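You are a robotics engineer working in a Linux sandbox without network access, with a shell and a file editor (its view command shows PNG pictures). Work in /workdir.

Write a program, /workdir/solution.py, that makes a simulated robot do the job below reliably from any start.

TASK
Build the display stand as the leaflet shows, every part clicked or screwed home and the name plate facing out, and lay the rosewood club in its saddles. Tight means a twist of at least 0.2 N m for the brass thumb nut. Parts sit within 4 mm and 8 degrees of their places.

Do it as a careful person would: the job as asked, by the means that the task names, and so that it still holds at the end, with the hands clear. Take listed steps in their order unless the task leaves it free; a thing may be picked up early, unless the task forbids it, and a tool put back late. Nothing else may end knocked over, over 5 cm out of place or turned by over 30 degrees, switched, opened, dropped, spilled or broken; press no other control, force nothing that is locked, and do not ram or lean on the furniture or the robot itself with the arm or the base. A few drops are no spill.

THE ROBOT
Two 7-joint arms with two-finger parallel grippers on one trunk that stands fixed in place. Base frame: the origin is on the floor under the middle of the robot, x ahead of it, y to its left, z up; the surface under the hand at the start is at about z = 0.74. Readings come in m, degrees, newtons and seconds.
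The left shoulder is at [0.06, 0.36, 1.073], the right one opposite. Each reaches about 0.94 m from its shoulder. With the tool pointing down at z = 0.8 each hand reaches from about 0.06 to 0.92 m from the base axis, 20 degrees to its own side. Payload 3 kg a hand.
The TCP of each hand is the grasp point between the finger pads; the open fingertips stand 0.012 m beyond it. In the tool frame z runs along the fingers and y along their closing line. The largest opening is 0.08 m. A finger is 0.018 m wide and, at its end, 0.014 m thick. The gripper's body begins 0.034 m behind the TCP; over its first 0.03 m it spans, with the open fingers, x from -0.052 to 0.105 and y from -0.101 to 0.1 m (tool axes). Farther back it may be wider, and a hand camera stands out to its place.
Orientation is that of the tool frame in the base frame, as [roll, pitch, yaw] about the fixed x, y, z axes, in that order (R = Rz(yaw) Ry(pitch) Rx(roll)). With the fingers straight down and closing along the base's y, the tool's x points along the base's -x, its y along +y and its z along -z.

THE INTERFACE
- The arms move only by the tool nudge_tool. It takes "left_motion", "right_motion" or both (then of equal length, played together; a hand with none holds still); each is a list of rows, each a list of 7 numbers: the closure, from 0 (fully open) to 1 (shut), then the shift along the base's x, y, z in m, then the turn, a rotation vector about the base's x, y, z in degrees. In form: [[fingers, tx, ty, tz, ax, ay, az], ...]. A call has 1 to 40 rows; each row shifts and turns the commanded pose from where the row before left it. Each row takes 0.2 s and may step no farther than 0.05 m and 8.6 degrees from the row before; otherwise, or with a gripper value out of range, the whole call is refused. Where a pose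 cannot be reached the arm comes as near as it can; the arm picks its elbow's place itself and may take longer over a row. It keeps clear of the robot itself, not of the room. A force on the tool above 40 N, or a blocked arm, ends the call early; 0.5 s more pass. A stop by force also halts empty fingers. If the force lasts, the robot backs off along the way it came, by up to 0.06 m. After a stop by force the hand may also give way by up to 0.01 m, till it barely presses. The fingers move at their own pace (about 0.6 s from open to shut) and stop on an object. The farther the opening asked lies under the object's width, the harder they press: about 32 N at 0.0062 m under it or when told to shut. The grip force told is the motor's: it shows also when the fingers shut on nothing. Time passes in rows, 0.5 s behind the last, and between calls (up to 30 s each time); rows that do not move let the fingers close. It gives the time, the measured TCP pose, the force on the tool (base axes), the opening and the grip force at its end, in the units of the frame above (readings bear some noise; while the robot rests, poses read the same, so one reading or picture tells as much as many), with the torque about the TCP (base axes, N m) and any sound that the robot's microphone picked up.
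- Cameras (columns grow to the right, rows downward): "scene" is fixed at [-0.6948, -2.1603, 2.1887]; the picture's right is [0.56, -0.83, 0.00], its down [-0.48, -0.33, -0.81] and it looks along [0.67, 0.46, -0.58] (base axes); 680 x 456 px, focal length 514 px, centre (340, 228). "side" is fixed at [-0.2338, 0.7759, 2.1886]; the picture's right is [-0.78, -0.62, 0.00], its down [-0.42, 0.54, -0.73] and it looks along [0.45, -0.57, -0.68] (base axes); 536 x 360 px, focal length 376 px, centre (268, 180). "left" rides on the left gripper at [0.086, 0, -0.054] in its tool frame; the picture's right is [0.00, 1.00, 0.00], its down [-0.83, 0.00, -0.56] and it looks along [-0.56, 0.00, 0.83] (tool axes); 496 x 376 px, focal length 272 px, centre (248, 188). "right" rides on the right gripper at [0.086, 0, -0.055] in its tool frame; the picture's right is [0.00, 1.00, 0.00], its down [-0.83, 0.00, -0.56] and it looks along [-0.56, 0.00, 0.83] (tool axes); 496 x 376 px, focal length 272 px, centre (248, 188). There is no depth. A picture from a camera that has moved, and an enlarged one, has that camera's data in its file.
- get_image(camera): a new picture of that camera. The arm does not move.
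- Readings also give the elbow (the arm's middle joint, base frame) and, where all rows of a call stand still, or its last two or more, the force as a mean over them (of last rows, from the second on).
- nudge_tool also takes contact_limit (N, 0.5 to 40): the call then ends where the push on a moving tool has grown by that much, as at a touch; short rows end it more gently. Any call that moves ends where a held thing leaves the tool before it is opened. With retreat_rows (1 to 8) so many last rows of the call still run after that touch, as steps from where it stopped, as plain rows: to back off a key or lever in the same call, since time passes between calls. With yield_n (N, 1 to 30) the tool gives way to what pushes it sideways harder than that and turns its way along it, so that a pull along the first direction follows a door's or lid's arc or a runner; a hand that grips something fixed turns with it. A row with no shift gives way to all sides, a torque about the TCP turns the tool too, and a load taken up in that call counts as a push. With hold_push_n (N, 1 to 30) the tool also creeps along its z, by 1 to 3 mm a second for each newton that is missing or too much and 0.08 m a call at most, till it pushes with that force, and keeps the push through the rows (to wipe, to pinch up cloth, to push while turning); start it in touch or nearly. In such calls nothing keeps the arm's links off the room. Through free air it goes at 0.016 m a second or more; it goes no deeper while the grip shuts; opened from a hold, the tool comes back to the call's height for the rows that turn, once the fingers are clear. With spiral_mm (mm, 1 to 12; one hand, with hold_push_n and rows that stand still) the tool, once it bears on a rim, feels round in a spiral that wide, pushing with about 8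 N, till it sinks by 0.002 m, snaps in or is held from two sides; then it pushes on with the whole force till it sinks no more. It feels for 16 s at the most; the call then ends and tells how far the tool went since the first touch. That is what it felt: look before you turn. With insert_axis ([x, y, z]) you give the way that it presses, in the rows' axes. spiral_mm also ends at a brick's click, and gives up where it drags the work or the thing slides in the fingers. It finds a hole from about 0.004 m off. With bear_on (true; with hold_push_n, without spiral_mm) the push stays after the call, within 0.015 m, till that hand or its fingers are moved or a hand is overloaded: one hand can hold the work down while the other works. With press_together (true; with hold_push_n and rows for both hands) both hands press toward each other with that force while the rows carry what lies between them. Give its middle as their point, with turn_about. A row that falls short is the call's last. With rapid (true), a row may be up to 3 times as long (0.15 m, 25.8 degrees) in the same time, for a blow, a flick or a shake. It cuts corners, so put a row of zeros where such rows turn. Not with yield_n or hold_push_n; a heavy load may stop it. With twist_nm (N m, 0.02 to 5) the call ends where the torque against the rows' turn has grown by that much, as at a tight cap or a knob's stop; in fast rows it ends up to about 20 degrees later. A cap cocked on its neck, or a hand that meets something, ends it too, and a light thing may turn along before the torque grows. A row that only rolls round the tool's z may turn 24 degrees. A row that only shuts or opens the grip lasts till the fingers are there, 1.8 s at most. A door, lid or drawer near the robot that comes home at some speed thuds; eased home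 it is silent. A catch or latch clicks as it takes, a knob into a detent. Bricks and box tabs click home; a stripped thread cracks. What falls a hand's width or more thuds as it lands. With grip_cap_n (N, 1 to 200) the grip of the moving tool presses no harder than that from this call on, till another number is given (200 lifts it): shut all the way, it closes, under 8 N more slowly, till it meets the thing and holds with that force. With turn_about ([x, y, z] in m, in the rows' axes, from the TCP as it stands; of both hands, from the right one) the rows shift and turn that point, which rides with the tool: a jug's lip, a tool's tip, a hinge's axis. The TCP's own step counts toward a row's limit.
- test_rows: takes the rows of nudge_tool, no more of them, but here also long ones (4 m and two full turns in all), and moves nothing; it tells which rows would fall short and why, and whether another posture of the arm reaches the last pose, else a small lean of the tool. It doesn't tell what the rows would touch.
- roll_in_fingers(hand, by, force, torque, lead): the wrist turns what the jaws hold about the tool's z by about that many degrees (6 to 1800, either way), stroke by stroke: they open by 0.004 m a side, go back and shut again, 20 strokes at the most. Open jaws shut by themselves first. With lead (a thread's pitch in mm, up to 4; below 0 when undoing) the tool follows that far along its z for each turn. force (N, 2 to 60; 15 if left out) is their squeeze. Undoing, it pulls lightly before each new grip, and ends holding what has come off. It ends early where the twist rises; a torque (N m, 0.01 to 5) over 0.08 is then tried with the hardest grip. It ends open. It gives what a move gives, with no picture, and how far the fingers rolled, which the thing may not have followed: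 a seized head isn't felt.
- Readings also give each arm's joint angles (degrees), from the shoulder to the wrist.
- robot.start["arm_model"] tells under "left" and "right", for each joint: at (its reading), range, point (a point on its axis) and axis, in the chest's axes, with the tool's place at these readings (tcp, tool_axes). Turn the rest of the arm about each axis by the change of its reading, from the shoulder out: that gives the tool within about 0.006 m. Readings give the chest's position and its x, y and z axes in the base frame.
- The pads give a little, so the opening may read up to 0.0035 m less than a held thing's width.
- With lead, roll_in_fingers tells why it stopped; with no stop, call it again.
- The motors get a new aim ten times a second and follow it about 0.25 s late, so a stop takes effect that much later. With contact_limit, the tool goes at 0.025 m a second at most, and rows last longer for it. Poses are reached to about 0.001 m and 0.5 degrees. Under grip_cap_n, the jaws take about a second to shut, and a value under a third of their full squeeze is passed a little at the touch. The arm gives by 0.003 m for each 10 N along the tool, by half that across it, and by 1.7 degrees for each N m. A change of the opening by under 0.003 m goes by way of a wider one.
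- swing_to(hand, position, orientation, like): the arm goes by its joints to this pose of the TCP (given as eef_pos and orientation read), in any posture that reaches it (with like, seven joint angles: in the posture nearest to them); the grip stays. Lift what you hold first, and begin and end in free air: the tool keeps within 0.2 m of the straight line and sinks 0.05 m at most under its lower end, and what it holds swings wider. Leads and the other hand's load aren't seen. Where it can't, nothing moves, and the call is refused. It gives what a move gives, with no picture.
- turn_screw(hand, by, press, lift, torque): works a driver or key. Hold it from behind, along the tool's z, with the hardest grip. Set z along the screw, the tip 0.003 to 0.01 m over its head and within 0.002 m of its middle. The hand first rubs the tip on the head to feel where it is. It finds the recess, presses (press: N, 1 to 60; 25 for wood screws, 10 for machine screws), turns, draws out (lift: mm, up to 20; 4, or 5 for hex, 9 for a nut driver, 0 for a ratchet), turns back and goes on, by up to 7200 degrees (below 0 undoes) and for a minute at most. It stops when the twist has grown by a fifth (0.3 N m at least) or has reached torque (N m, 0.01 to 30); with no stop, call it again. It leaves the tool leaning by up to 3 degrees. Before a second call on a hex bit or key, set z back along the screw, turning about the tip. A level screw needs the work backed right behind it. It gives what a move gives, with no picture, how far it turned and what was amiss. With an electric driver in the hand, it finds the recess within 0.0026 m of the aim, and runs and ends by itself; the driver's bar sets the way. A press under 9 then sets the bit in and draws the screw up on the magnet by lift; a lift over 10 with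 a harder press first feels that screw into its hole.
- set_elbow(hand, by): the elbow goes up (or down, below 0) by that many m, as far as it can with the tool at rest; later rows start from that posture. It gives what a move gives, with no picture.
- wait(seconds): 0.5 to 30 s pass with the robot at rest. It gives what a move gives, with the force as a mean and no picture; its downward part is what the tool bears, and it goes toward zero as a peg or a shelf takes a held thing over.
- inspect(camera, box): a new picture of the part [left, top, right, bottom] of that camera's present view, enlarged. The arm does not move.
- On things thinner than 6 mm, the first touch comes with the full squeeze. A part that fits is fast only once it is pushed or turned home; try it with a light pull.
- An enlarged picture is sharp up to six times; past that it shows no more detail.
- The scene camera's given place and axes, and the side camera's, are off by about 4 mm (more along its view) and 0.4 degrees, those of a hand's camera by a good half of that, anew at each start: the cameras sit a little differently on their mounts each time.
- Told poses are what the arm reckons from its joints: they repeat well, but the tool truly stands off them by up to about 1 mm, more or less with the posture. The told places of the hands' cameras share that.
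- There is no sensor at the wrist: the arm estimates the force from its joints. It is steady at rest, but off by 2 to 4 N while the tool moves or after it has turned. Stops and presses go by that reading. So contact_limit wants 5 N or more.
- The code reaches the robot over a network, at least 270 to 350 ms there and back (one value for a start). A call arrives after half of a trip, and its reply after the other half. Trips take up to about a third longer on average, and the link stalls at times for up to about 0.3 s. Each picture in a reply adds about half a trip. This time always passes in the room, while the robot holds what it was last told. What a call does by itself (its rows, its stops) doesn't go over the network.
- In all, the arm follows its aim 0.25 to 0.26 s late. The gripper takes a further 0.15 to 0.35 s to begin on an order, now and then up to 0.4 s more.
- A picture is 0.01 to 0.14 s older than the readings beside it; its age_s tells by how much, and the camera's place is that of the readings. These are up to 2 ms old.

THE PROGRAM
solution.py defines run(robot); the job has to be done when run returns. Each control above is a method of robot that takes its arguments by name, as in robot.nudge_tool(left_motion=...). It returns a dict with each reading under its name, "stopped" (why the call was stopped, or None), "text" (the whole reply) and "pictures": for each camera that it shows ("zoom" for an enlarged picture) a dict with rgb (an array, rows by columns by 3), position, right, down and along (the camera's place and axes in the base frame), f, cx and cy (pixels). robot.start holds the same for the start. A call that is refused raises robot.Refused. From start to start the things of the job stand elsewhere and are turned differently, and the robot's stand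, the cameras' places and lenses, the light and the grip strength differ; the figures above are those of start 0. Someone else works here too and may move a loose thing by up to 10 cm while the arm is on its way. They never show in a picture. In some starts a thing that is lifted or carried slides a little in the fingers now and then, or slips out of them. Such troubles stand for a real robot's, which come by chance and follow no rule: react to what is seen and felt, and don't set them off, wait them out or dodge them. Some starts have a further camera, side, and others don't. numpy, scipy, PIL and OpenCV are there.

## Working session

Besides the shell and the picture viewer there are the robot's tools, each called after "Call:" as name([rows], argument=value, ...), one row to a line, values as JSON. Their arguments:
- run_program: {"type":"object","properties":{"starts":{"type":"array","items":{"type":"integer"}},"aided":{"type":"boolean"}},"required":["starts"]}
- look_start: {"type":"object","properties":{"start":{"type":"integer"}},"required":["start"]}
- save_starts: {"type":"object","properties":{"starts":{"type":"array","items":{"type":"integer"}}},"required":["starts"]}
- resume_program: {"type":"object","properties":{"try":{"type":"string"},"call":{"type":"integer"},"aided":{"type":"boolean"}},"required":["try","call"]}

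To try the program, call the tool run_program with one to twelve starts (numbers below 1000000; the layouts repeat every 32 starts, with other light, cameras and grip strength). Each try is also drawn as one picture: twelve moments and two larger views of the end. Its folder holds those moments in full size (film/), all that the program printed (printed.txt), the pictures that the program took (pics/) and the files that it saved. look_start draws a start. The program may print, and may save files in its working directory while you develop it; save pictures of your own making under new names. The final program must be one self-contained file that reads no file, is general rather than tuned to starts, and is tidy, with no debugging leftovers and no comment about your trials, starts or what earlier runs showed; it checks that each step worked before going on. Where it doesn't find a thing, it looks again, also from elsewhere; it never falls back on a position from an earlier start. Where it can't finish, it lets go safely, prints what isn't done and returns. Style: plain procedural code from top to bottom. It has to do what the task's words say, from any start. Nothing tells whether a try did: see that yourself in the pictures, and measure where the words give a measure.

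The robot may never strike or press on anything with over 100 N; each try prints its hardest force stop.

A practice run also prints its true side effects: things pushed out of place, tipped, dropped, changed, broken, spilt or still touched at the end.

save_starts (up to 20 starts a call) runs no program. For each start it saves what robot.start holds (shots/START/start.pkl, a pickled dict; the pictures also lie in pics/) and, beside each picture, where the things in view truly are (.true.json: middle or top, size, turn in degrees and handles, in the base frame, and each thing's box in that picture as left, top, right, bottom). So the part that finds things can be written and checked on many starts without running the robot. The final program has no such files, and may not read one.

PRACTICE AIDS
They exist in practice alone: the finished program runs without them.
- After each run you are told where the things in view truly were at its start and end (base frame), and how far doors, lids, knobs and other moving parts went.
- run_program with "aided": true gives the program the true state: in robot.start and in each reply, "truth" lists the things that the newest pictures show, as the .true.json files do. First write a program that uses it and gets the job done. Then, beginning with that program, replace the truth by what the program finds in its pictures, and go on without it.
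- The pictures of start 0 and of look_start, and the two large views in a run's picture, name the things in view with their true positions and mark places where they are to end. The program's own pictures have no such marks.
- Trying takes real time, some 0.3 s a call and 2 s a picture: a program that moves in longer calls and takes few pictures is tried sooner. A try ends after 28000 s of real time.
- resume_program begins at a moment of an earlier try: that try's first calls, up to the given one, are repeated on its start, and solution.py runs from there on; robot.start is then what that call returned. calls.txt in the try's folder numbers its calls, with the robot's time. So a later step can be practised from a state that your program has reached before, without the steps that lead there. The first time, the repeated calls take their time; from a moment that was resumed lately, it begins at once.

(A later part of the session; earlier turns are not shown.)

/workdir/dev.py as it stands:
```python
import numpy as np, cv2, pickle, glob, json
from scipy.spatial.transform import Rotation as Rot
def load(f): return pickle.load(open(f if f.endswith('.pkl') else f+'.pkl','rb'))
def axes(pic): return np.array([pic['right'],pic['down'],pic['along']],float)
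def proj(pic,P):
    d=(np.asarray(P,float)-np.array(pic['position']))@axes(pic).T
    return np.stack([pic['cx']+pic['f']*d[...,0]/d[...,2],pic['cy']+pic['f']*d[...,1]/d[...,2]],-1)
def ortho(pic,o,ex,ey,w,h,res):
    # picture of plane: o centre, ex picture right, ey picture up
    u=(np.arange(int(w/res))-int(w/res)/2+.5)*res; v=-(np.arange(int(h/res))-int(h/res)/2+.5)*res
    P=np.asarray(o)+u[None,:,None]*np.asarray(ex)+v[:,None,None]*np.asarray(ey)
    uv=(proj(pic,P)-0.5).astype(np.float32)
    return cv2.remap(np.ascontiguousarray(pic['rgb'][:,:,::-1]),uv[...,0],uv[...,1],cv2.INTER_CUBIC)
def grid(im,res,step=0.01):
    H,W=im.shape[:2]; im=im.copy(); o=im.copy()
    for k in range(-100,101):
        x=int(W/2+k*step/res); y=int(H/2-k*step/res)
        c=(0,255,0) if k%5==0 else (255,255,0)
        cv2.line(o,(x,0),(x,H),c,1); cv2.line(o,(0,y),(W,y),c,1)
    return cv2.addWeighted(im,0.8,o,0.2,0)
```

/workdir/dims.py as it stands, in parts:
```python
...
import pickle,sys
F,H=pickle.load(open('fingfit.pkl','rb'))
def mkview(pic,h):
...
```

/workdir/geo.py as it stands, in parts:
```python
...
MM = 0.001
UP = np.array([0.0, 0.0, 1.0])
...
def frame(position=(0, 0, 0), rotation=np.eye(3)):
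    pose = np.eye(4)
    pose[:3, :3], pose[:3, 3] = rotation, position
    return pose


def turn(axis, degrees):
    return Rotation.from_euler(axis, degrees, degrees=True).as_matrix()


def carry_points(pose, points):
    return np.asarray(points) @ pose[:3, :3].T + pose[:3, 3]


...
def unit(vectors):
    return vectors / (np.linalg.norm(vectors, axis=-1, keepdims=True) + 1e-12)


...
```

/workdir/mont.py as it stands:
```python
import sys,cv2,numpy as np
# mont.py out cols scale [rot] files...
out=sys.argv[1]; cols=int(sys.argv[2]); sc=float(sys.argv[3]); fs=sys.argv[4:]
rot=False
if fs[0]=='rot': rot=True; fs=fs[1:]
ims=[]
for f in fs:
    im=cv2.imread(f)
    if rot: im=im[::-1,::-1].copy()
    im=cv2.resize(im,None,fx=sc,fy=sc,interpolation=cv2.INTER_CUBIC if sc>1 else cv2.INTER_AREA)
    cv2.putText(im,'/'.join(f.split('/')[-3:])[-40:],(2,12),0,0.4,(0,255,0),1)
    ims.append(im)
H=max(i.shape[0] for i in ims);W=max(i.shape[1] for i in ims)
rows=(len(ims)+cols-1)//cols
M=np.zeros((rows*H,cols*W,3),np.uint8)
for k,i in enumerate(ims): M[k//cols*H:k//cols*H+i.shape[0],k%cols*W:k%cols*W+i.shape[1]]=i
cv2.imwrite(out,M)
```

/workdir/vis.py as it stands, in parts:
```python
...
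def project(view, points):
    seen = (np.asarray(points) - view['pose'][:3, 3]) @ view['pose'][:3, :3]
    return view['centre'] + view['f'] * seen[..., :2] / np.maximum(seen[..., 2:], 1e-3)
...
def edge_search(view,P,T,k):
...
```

View /workdir/start0/pics/000_scene.png

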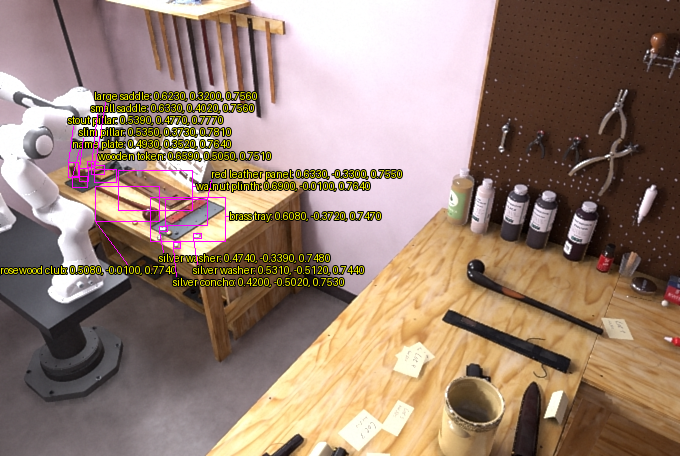

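View /workdir/map0.png

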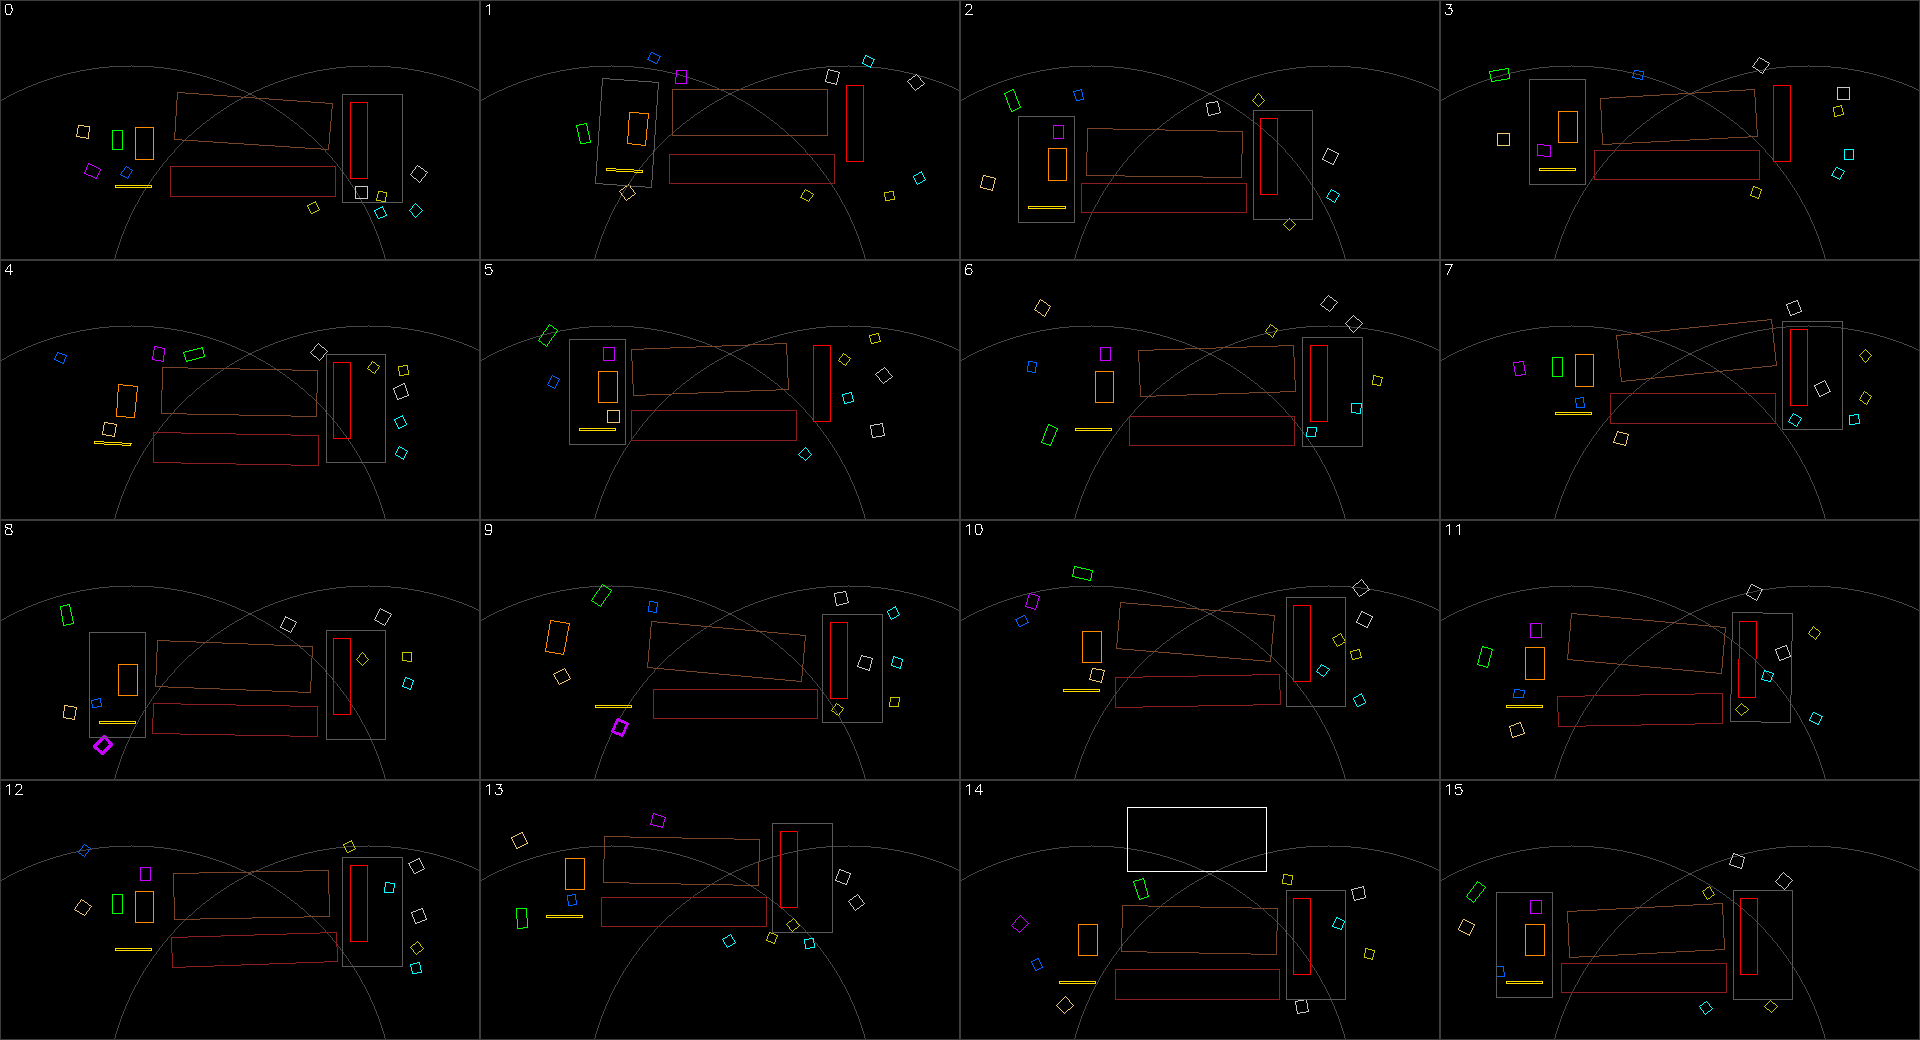

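```bash
cd /workdir && ls runs/*/ | head -250 | tr '\n' ' '; python -c "
import json
for t in json.load(open('shots/0/pics/000_scene.true.json'))['things']: print(t)
"
```

```text
runs/003_start0/: calls.txt film film.png lf.pkl lf.png lf0.pkl lf0.png lf1.pkl lf1.png lf2.pkl lf2.png lf3.pkl lf3.png lf4.pkl lf4.png pics printed.txt solution.py  runs/004_start0/: calls.txt film film.png lf.pkl lf.png p01.pkl p01.png p02.pkl p02.png p03.pkl p03.png p04.pkl p04.png p05.pkl p05.png p06.pkl p06.png p07.pkl p07.png p08.pkl p08.png p09.pkl p09.png p10.pkl p10.png p11.pkl p11.png p12.pkl p12.png pics printed.txt solution.py  runs/005_start0/: T.pkl brass_thumb_nut6_0.pkl brass_thumb_nut6_0.png brass_thumb_nut6_1.pkl brass_thumb_nut6_1.png brass_thumb_nut7_0.pkl brass_thumb_nut7_0.png brass_thumb_nut7_1.pkl brass_thumb_nut7_1.png calls.txt film film.png large_saddle12_0.pkl large_saddle12_0.png large_saddle12_1.pkl large_saddle12_1.png name_plate3_0.pkl name_plate3_0.png name_plate3_1.pkl name_plate3_1.png pics plinth0.pkl plinth0.png plinth1.pkl plinth1.png plinth2.pkl plinth2.png plinth3.pkl plinth3.png plinth4.pkl plinth4.png printed.txt red_leather_panel0_0.pkl red_leather_panel0_0.png red_leather_panel0_1.pkl red_leather_panel0_1.png silver_concho11_0.pkl silver_concho11_0.png silver_concho11_1.pkl silver_concho11_1.png silver_concho8_0.pkl silver_concho8_0.png silver_concho8_1.pkl silver_concho8_1.png silver_washer2_0.pkl silver_washer2_0.png silver_washer2_1.pkl silver_washer2_1.png silver_washer4_0.pkl silver_washer4_0.png silver_washer4_1.pkl silver_washer4_1.png slim_pillar5_0.pkl slim_pillar5_0.png slim_pillar5_1.pkl slim_pillar5_1.png small_saddle10_0.pkl small_saddle10_0.png small_saddle10_1.pkl small_saddle10_1.png solution.py stout_pillar9_0.pkl stout_pillar9_0.png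 stout_pillar9_1.pkl stout_pillar9_1.png wooden_token1_0.pkl wooden_token1_0.png wooden_token1_1.pkl wooden_token1_1.png  runs/006_start31/: T.pkl calls.txt film film.png fleft0.4_-1.pkl fleft0.4_-1.png fleft0.4_1.pkl fleft0.4_1.png fleft0.4a.pkl fleft0.4a.png fleft0.8_-1.pkl fleft0.8_-1.png fleft0.8_1.pkl fleft0.8_1.png fleft0.8a.pkl fleft0.8a.png fleft0_-1.pkl fleft0_-1.png fleft0_1.pkl fleft0_1.png fleft0a.pkl fleft0a.png fleft1_-1.pkl fleft1_-1.png fleft1_1.pkl fleft1_1.png fleft1a.pkl fleft1a.png fright0.4_-1.pkl fright0.4_-1.png fright0.4_1.pkl fright0.4_1.png fright0.4a.pkl fright0.4a.png fright0.8_-1.pkl fright0.8_-1.png fright0.8_1.pkl fright0.8_1.png fright0.8a.pkl fright0.8a.png fright0_-1.pkl fright0_-1.png fright0_1.pkl fright0_1.png fright0a.pkl fright0a.png fright1_-1.pkl fright1_-1.png fright1_1.pkl fright1_1.png fright1a.pkl fright1a.png left00a.pkl left00a.png left00b.pkl left00b.png left00c.pkl left00c.png left01a.pkl left01a.png left01b.pkl left01b.png left01c.pkl left01c.png left02a.pkl left02a.png left02b.pkl left02b.png left02c.pkl left02c.png left03a.pkl left03a.png left03b.pkl left03b.png left03c.pkl left03c.png left04a.pkl left04a.png left04b.pkl left04b.png left04c.pkl left04c.png left05a.pkl left05a.png left05b.pkl left05b.png left05c.pkl left05c.png left06a.pkl left06a.png left06b.pkl left06b.png left06c.pkl left06c.png left07a.pkl left07a.png left07b.pkl left07b.png left07c.pkl left07c.png left08a.pkl left08a.png left08b.pkl left08b.png left08c.pkl left08c.png left09a.pkl left09a.png left09b.pkl left09b.png left09c.pkl left09c.png left10a.pkl left10a.png left10b.pkl left10b.png left10c.pkl left10c.png pics printed.txt right00a.pkl right00a.png right00b.pkl right00b.png {'name': 'walnut plinth', 'centre': [0.69, -0.01, 0.764], 'size': [0.47,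 0.14, 0.048], 'yaw': -94.0, 'tilt': 0, 'foot_top_z': [0.74, 0.788], 'box': [118, 170, 192, 210]}
{'name': 'red leather panel', 'centre': [0.633, -0.33, 0.755], 'size': [0.23, 0.052, 0.008], 'yaw': 0.0, 'tilt': 0, 'foot_top_z': [0.751, 0.759], 'box': [165, 199, 207, 225]}
{'name': 'wooden token', 'centre': [0.659, 0.505, 0.751], 'size': [0.036, 0.036, 0.022], 'yaw': 173.0, 'tilt': 0, 'foot_top_z': [0.74, 0.762], 'box': [87, 161, 94, 167]}
{'name': 'silver washer', 'centre': [0.474, -0.339, 0.748], 'size': [0.036, 0.036, 0.009], 'yaw': -89.0, 'tilt': 0, 'foot_top_z': [0.744, 0.753], 'box': [159, 226, 167, 231]}
{'name': 'name plate', 'centre': [0.493, 0.352, 0.764], 'size': [0.11, 0.006, 0.04], 'yaw': -90.0, 'tilt': 0, 'foot_top_z': [0.744, 0.784], 'box': [72, 176, 87, 187]}
{'name': 'silver washer', 'centre': [0.531, -0.512, 0.744], 'size': [0.036, 0.036, 0.009], 'yaw': -38.0, 'tilt': 0, 'foot_top_z': [0.74, 0.749], 'box': [193, 233, 201, 238]}
{'name': 'rosewood club', 'centre': [0.508, -0.01, 0.774], 'size': [0.499, 0.09, 0.07], 'yaw': -90.0, 'tilt': 0, 'foot_top_z': [0.737, 0.81], 'box': [95, 186, 159, 221]}
{'name': 'slim pillar', 'centre': [0.535, 0.373, 0.781], 'size': [0.024, 0.03, 0.074], 'yaw': 56.0, 'tilt': 0, 'foot_top_z': [0.744, 0.818], 'box': [79, 168, 88, 181]}
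{'name': 'brass thumb nut', 'centre': [0.463, -0.4, 0.752], 'size': [0.027, 0.027, 0.017], 'yaw': -9.0, 'tilt': 0, 'foot_top_z': [0.744, 0.761]}
{'name': 'brass thumb nut', 'centre': [0.429, -0.192, 0.748], 'size': [0.027, 0.027, 0.017], 'yaw': 115.0, 'tilt': 0, 'foot_top_z': [0.74, 0.757]}
{'name': 'silver concho', 'centre': [0.413, -0.395, 0.753], 'size': [0.028, 0.028, 0.027], 'yaw': 25.0, 'tilt': 0, 'foot_top_z': [0.74, 0.767]}
{'name': 'stout pillar', 'centre': [0.539, 0.477, 0.777], 'size': [0.032, 0.04, 0.074], 'yaw': -26.0, 'tilt': 0, 'foot_top_z': [0.74, 0.814], 'box': [68, 162, 78, 177]}
{'name': 'small saddle', 'centre': [0.633, 0.402, 0.756], 'size': [0.03, 0.058, 0.025], 'yaw': -90.0, 'tilt': 0, 'foot_top_z': [0.744, 0.769], 'box': [91, 165, 104, 174]}
{'name': 'silver concho', 'centre': [0.42, -0.502, 0.753], 'size': [0.028, 0.028, 0.027], 'yaw': 46.0, 'tilt': 0, 'foot_top_z': [0.74, 0.767], 'box': [173, 242, 180, 248]}
{'name': 'large saddle', 'centre': [0.623, 0.32, 0.756], 'size': [0.056, 0.096, 0.025], 'yaw': -90.0, 'tilt': 0, 'foot_top_z': [0.744, 0.769], 'box': [94, 169, 116, 182]}
{'name': 'brass tray', 'centre': [0.608, -0.372, 0.747], 'size': [0.18, 0.33, 0.015], 'yaw': -90.0, 'tilt': 0, 'foot_top_z': [0.74, 0.755], 'box': [150, 197, 225, 241]}
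```

```bash
cd /workdir && cat runs/008_start31/solution.py | tail -45; python mont.py m.png 3 1.2 runs/008_start31/club?.png
```

```text
    p,R=pose(h); pic['tcp']=p; pic['R']=R.as_matrix(); pic['gap']=S['r'][h+'_finger_gap']; pic['q']=S['r'][h+'_joint angles']
    save(name,pic)
    return r
def zsnap(robot,h,P,size,name):
    c=campic(h); u,v=proj(c,P); z=(np.array(P)-c['position'])@c['along']
    w=min(max(size/z*271.5/2,41.4),247); hh=w*376/496
    u=np.clip(u,w,496-w); v=np.clip(v,hh,376-hh)
    return snap(robot,h,name,[int(u-w),int(v-hh),int(u+w),int(v+hh)])
def show(h,tag=''):
    r=S['r']; print(tag,r['time_s'],r[h+'_eef_pos'],r[h+'_orientation'],'F',r[h+'_ft_force'],'T',r[h+'_wrist_torque'],r[h+'_finger_gap'],r[h+'_grasp_force'],r[h+'_joint angles'],r['stopped'])
def settle(robot,h): note(robot.nudge_tool(**{h+'_motion':[[0,0,0,0,0,0,0]]*3}))
def run(robot):
    note(robot.start)
    T=robot.start['truth']
    pickle.dump(T,open('T.pkl','wb'))
    r=robot.test_rows(left_motion=[[0,0.3,0,0,0,0,0],[0,0.3,0,0,0,0,0]]); print({k:v for k,v in r.items() if k!='truth'})
    r=robot.test_rows(left_motion=[[0,0.01,0,0,0,0,170],[0,0.01,0,0,0,0,0]]); print({k:v for k,v in r.items() if k!='truth'})
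    r=robot.test_rows(left_motion=[[0,0.01,0,0,0,0,0]]); print({k:v for k,v in r.items() if k!='truth'})
    move(robot,'left',[0.45,0.3,1.0])
    move(robot,'right',[0.45,-0.2,1.0],down())
    move(robot,'left',[0.45,0.08,1.1],down(-90,50)); settle(robot,'left')
    snap(robot,'left','hand0')
    move(robot,'right',[0.45,-0.2,1.0],down(90)); settle(robot,'left')
    snap(robot,'left','hand1')
    move(robot,'right',[0.45,-0.2,1.0],down(180)); settle(robot,'left')
    snap(robot,'left','hand2')
    move(robot,'left',[0.35,0.5,1.05],down())
    move(robot,'right',[0.45,-0.2,1.0],down(90));move(robot,'right',[0.45,-0.2,1.0],down(0))
    h='right'
    c=np.array([0.351,-0.059,0.765])
    k=0
    for dy in(-0.17,0,0.17):
        for yaw,pitch,dist in((0,-19,.25),(0,45,.22),(180,20,.25)):
            if yaw==180: lookat(robot,h,c+[0,dy,0],dist,90,0)
            lookat(robot,h,c+[0,dy,0],dist,yaw,pitch); settle(robot,h)
            snap(robot,h,f'club{k}'); k+=1
            if yaw==180: lookat(robot,h,c+[0,dy,0],dist,90,0)
    move(robot,'right',[0.55,-0.2,0.95],down(0,25)); settle(robot,h)
    snap(robot,h,'leaf')
    zsnap(robot,h,[0.70,-0.19,0.785],0.15,'leaf1')
    for j,(P,d) in enumerate([([0.34,-0.42,0.75],.2),([0.55,-0.42,0.75],.2)]):
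        lookat(robot,h,P,d,60,30); settle(robot,h); snap(robot,h,f'tray{j}')
    h='left'
    for j,(P,d) in enumerate([([0.37,0.3,0.75],.2),([0.56,0.3,0.75],.2)]):
        lookat(robot,h,P,d,-70,30); settle(robot,h); snap(robot,h,f'tray{j+2}')
```

View /workdir/m.png

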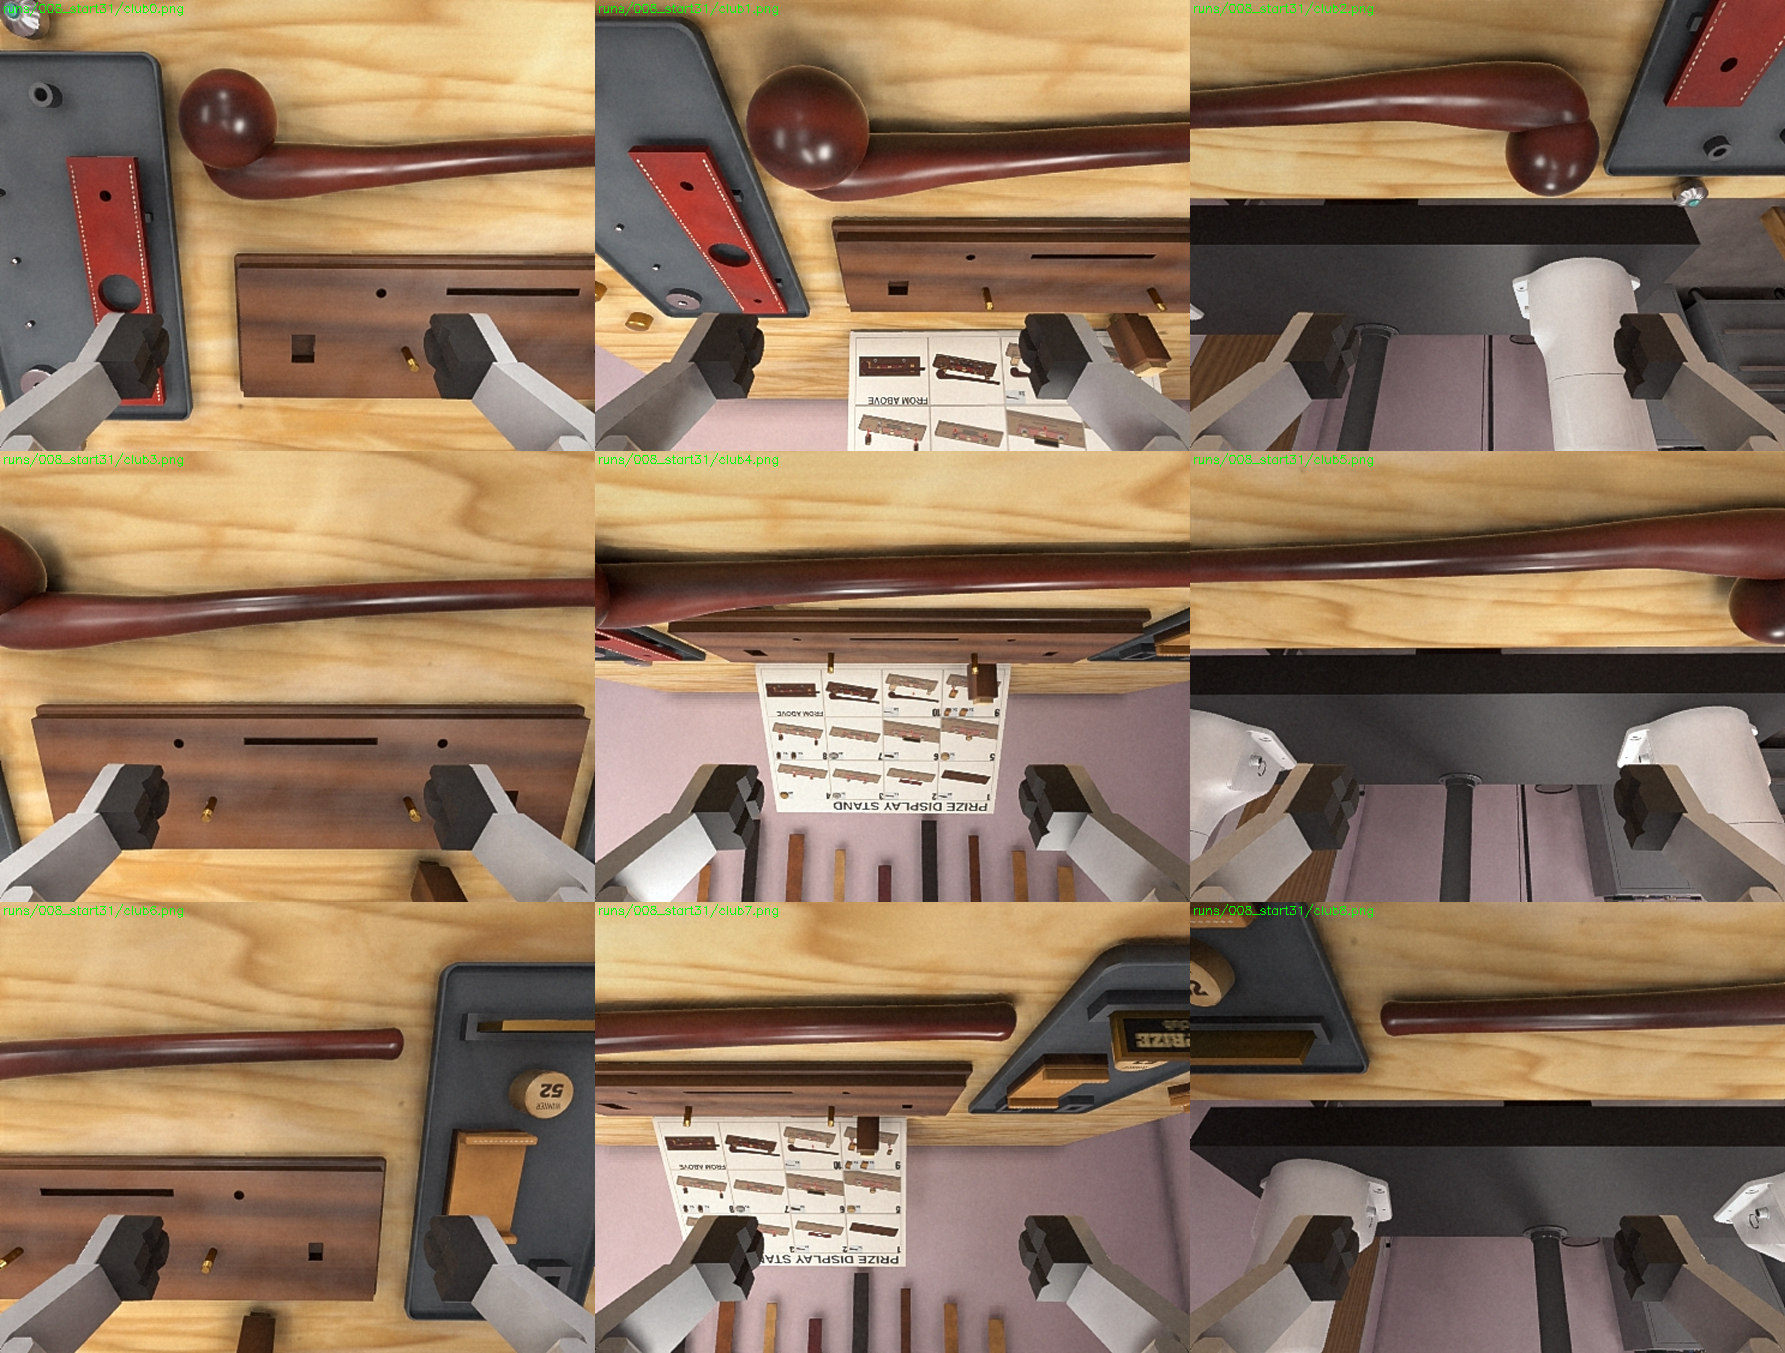

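```bash
cd /workdir && cat >> geo.py <<'EOF'


def tube(places, tangents, radii):
    """The outline of a round body, from points on its spine."""
    level = unit(np.cross(tangents, UP))
    upper = np.cross(level, tangents)
    return np.vstack([np.c_[places * MM, tangents, a * level, b * upper, radii * MM] for a in (-1, 1) for b in (-1, 1)])
EOF
cat > clubfit.py <<'EOF'
from vis import *
from dev import load
import pickle,sys
from scipy.interpolate import PchipInterpolator, CubicSpline
np.set_printoptions(suppress=True,linewidth=200)
F,H=pickle.load(open('fingfit.pkl','rb'))
NOM=dict(position=np.array([0.0857,0,-0.0548]),right=np.array([0,1.,0]),down=np.array([-0.8269,0,-0.5623]),along=np.array([-0.5623,0,0.8269]))
def mkview(pic,h):
    R=pic['R'];pos=pic['tcp']+R@NOM['position']
    A=np.array([R@NOM[a] for a in('right','down','along')]); c=H[h][1]
    B=Rotation.from_rotvec(c[3:6]).as_matrix()@A
    return dict(pose=frame(pos+c[:3]@A,B.T),f=pic['f'],centre=np.array([pic['cx'],pic['cy']]),rgb=pic['rgb'],image=cv2.GaussianBlur(pic['rgb'].astype(np.float32),(0,0),0.8))
T=pickle.load(open('runs/008_start31/T.pkl','rb'))
th=[t for t in T if 'club' in t['name']][0]; print(th)
pose=frame([*th['centre'][:2],0.74],turn('z',th['yaw']))
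views=[mkview(load(f'runs/008_start31/club{k}'),'right') for k in range(9)]
KX=np.array([-240,-225,-200,-150,-75,0,60,110,150,185,210.])
def club(x):
    n=len(KX); y,z,r=x[:n],x[n:2*n],x[2*n:3*n]; b=x[3*n:]
    s=np.linspace(-238,205,75); sp=CubicSpline(KX,np.c_[KX,y,z,r])
    P=sp(s); Tn=unit(sp(s,1)[:,:3])
    a=np.linspace(0,np.pi,24,endpoint=False); bt=np.c_[np.cos(a),np.sin(a),0*a]
    a2=np.linspace(.9,np.pi-.9,6); et=np.c_[np.cos(a2),np.sin(a2),0*a2]
    E=[tube(P[:,:3],Tn,P[:,3]),tube(np.tile(b[:3],(24,1)),bt,np.full(24,b[3]))]
    return dict(edges=np.vstack(E),balls=np.vstack([P,b[:4]])*MM)
def outl(m,view):
    eye=carry_points(np.linalg.inv(pose),view['pose'][:3,3])
    e=m['edges']; d=np.linalg.norm(eye-e[:,:3],axis=1); ray=unit(eye-e[:,:3])
    a,b=(e[:,6:9]*ray).sum(1),(e[:,9:12]*ray).sum(1)
    out=unit(np.cross(e[:,3:6],ray)); out*=np.sign((out*(e[:,6:9]+e[:,9:12])).sum(1))[:,None]
    P=e[:,:3]+out*(e[:,12]/np.sqrt(1-(e[:,12]/d)**2))[:,None]
    return P,e[:,3:6],a*b<0,ray
def vis(m,P,ray):
    Q=P[:,None]+ray[:,None]*np.linspace(-.06,.06,25)[:,None]
    return (np.linalg.norm(Q[:,:,None]-m['balls'][:,:3],axis=-1)-m['balls'][:,3]).min((1,2))>-0.001
x=np.r_[[5,5,5,5,6,9,13,18,22,25,24],[12,12,12,12,14,17,20,22,24,26,28],[12,11.5,11,11,12,13,14.5,17,20,21,19],215,-11,34,34]
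x0=x.copy()
if len(sys.argv)>1:
  for it,kmm in enumerate((10,10,8,6,4,3,2,1.5)):
    m=club(x);obs=[]
    for v in views:
        P,Tg,keep,ray=outl(m,v); keep&=vis(m,P,ray); sc=v['f']/0.25*MM
        u,nn,ok,b=edge_search(v,carry_points(pose,P),Tg@pose[:3,:3].T,max(2,round(kmm*sc))); ok&=keep&(u[:,1]<255)&(b>15)
        obs.append((u[ok],nn[ok],ok,sc))
    def res(x):
        m=club(x);r=[]
        for v,(u,nn,ok,sc) in zip(views,obs):
            r.append(((project(v,carry_points(pose,outl(m,v)[0][ok]))-u)*nn).sum(1)/sc)
        r=np.concatenate(r); s=0.3*kmm
        return np.r_[np.sign(r)*s*np.sqrt(np.log1p((r/s)**2)),(x-x0)*.05,np.diff(x[11:22],2)*.3]
    x=least_squares(res,x,max_nfev=4).x
print(x[:33].reshape(3,-1).round(1),x[33:].round(1))
ims=[]
for v in views:
    m=club(x);P,Tg,keep,ray=outl(m,v); keep&=vis(m,P,ray)
    im=v['rgb'][:,:,::-1].copy()
    for u in project(v,carry_points(pose,P[keep])): cv2.circle(im,(int((u[0]-.5)*16),int((u[1]-.5)*16)),12,(0,255,0),-1,cv2.LINE_AA,4)
    ims.append(im[:260])
cv2.imwrite('m.png',np.vstack([np.hstack(ims[i:i+3]) for i in(0,3,6)]))
EOF
python clubfit.py 1
```

```text
{'name': 'rosewood club', 'centre': [0.351, -0.059, 0.774], 'size': [0.499, 0.09, 0.07], 'yaw': -89.0, 'tilt': 0, 'foot_top_z': [0.737, 0.81]}
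[[ 7.   8.7  9.2  9.6 11.  14.1 17.6 21.6 23.  23.1 20.3]
 [ 6.8 11.5 13.2 13.4 13.9 14.5 15.2 16.  18.1 21.2 25.7]
 [14.6 11.7 10.6 10.9 11.6 12.5 13.8 15.5 18.8 22.  22.5]] [217.5 -12.6  34.3  33.1]
```

View /workdir/m.png

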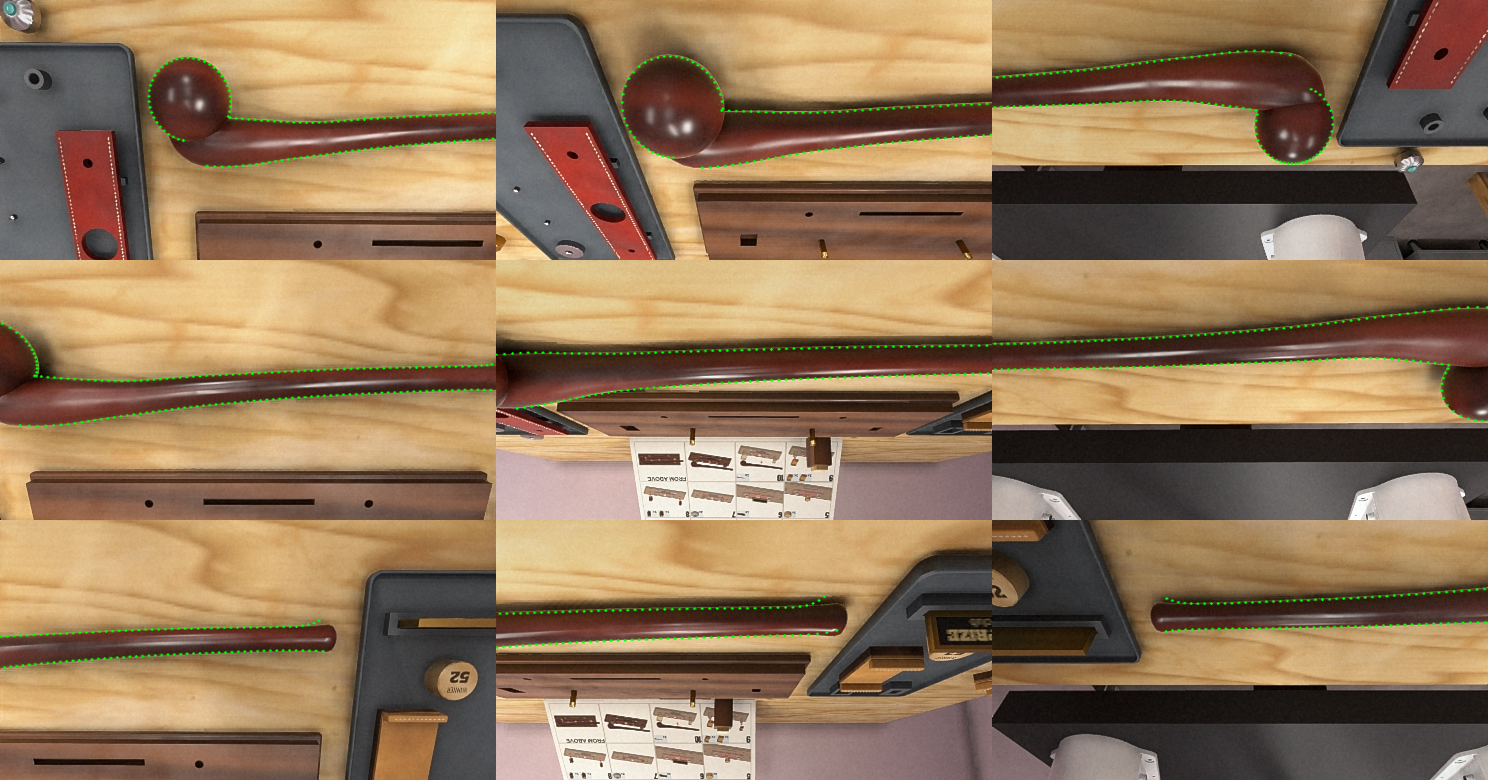

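```bash
cd /workdir && python mont.py m.png 2 2 rot runs/004_start0/p12.png runs/004_start0/p11.png runs/008_start31/leaf1.png runs/004_start0/p10.png
```

```text
(no output)
```

View /workdir/m.png

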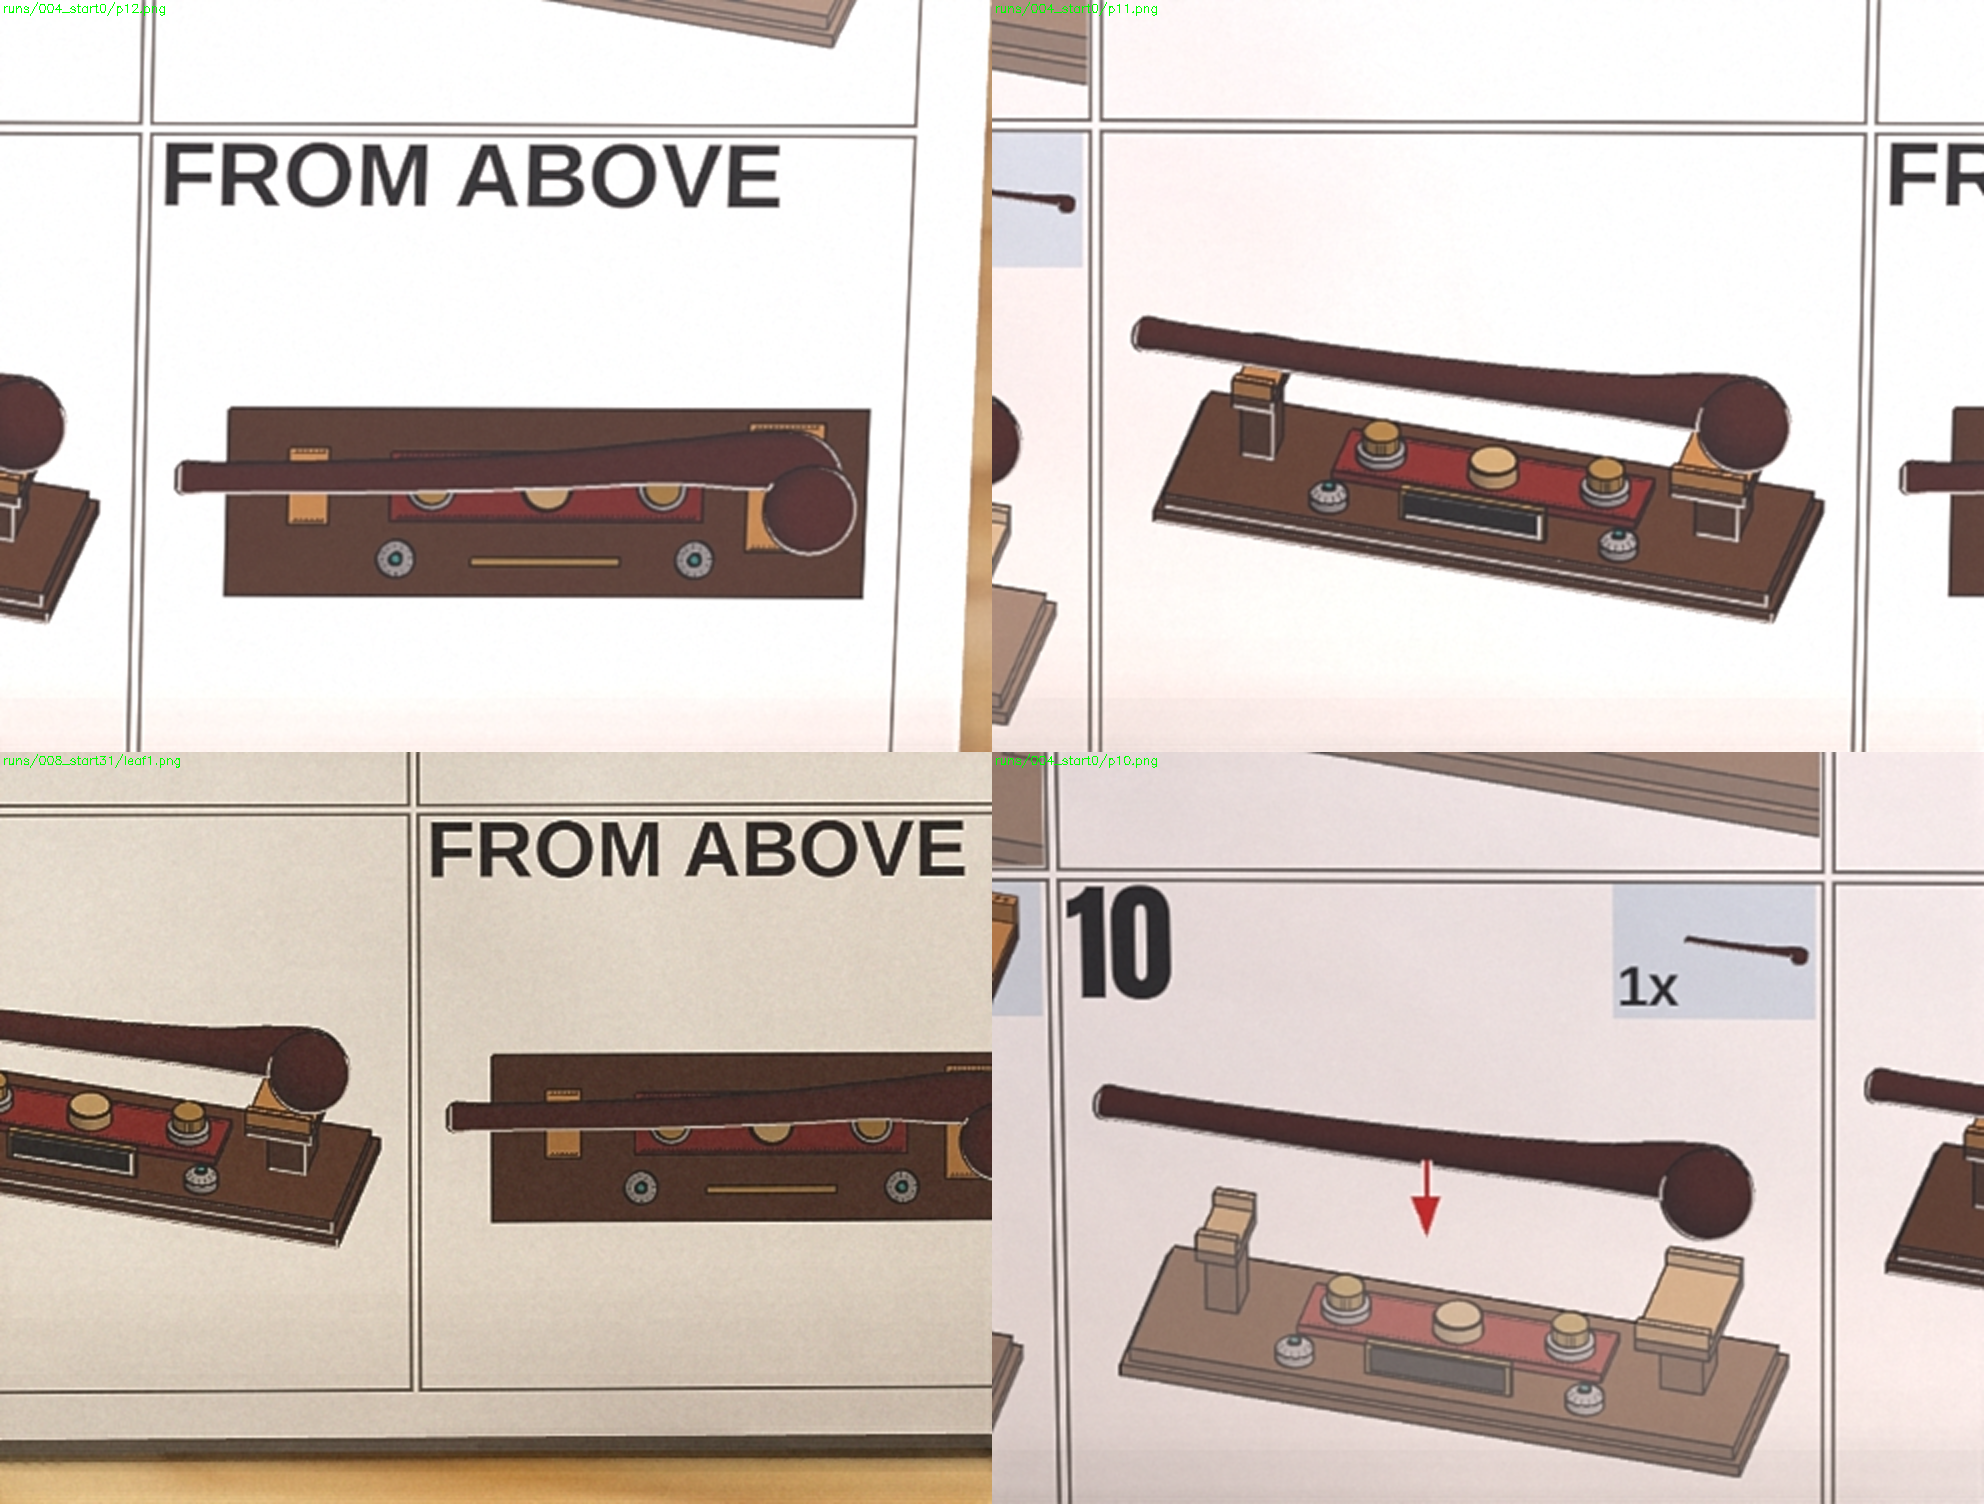

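```bash
cd /workdir && cat > t.py <<'EOF'
import cv2,numpy as np
from scipy.interpolate import CubicSpline
im=cv2.imread('m.png')[:752,:992]
src=np.float32([(228.5,407),(871.5,408.5),(863.5,598.5),(223.5,596.5)]); s=3
px=lambda x,y:((x+300)*s,(90-y)*s)
dst=np.float32([px(-235.6,70.6),px(235.6,70.6),px(235.6,-70.6),px(-235.6,-70.6)])
o=cv2.warpPerspective(im,cv2.getPerspectiveTransform(src,dst),(580*s,180*s),flags=cv2.INTER_CUBIC)
o=np.clip(255*(o/255.)**0.6,0,255).astype(np.uint8)
K=np.array([[-238,9,13,11.7],[-200,9.2,13.2,10.7],[-150,9.6,13.4,10.9],[-75,11,13.9,11.6],[0,14.1,14.5,12.5],[60,17.6,15.2,13.8],[110,21.6,16,15.5],[150,23,18.1,18.8],[185,23.1,21.2,22],[210,20.3,25.7,22.5]])
dx,dy=-23,8
P=CubicSpline(K[:,0],K)(np.linspace(-238,205,60))
for p in P:
    for k in(-1,1): cv2.circle(o,tuple(int(v) for v in px(p[0]+dx,p[1]+dy+k*p[3])),1,(0,255,0),-1)
cv2.circle(o,tuple(int(v) for v in px(217.5+dx,-12.6+dy)),int(33.1*s),(0,255,0),1)
cv2.circle(o,tuple(int(v) for v in px(-238+dx,9+dy)),int(11.7*s),(0,255,0),1)
for x,w,d in((-175,30,58),(175,56,96)):
    cv2.rectangle(o,tuple(int(v) for v in px(x-w/2,12+d/2)),tuple(int(v) for v in px(x+w/2,12-d/2)),(255,255,0),1)
for x in(-110,110): cv2.circle(o,tuple(int(v) for v in px(x,-42)),14*s,(255,255,0),1)
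cv2.imwrite('m2.png',o)
EOF
python t.py
```

```text
(no output)
```

View /workdir/m2.png

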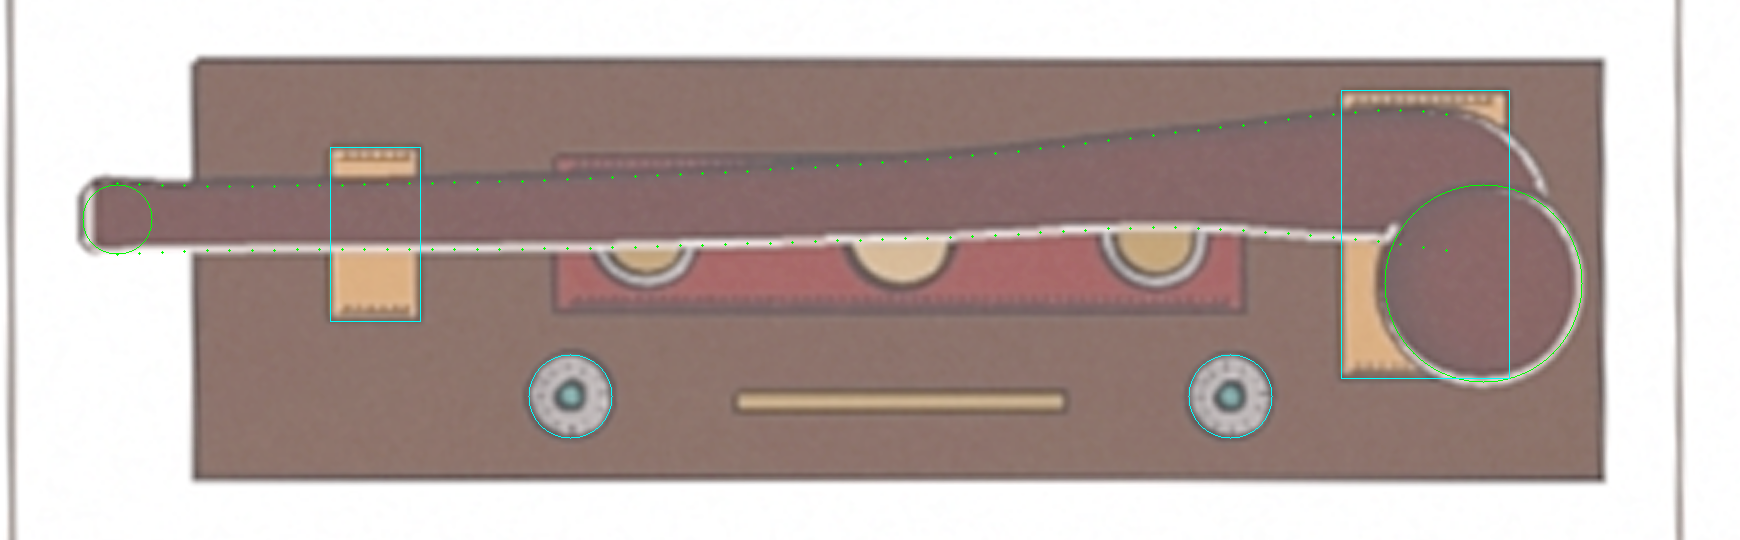

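```bash
cd /workdir && cat > t.py <<'EOF'
from dev import *
T=pickle.load(open('runs/008_start31/T.pkl','rb'))
for t in T:
    if 'tray' in t['name']: print(t)
rows=[]
for n,fs in(('brass tray',['tray0','tray1']),('pillar tray',['tray2','tray3'])):
    t=[t for t in T if t['name']==n]
    if not t: t=[dict(centre=[0.465,0.3,0.74],yaw=-90)]
    t=t[0];a=np.radians(t['yaw']);ex=np.array([np.cos(a),np.sin(a),0]);ey=np.array([-ex[1],ex[0],0])
    for f in fs:
        rows.append(grid(ortho(load('runs/008_start31/'+f),[*t['centre'][:2],0.751],ex,ey,0.2,0.35,0.0004),0.0004))
cv2.imwrite('m.png',np.hstack(rows))
EOF
python t.py
```

```text
{'name': 'brass tray', 'centre': [0.458, -0.422, 0.747], 'size': [0.18, 0.33, 0.015], 'yaw': -90.0, 'tilt': 0, 'foot_top_z': [0.74, 0.755]}
```

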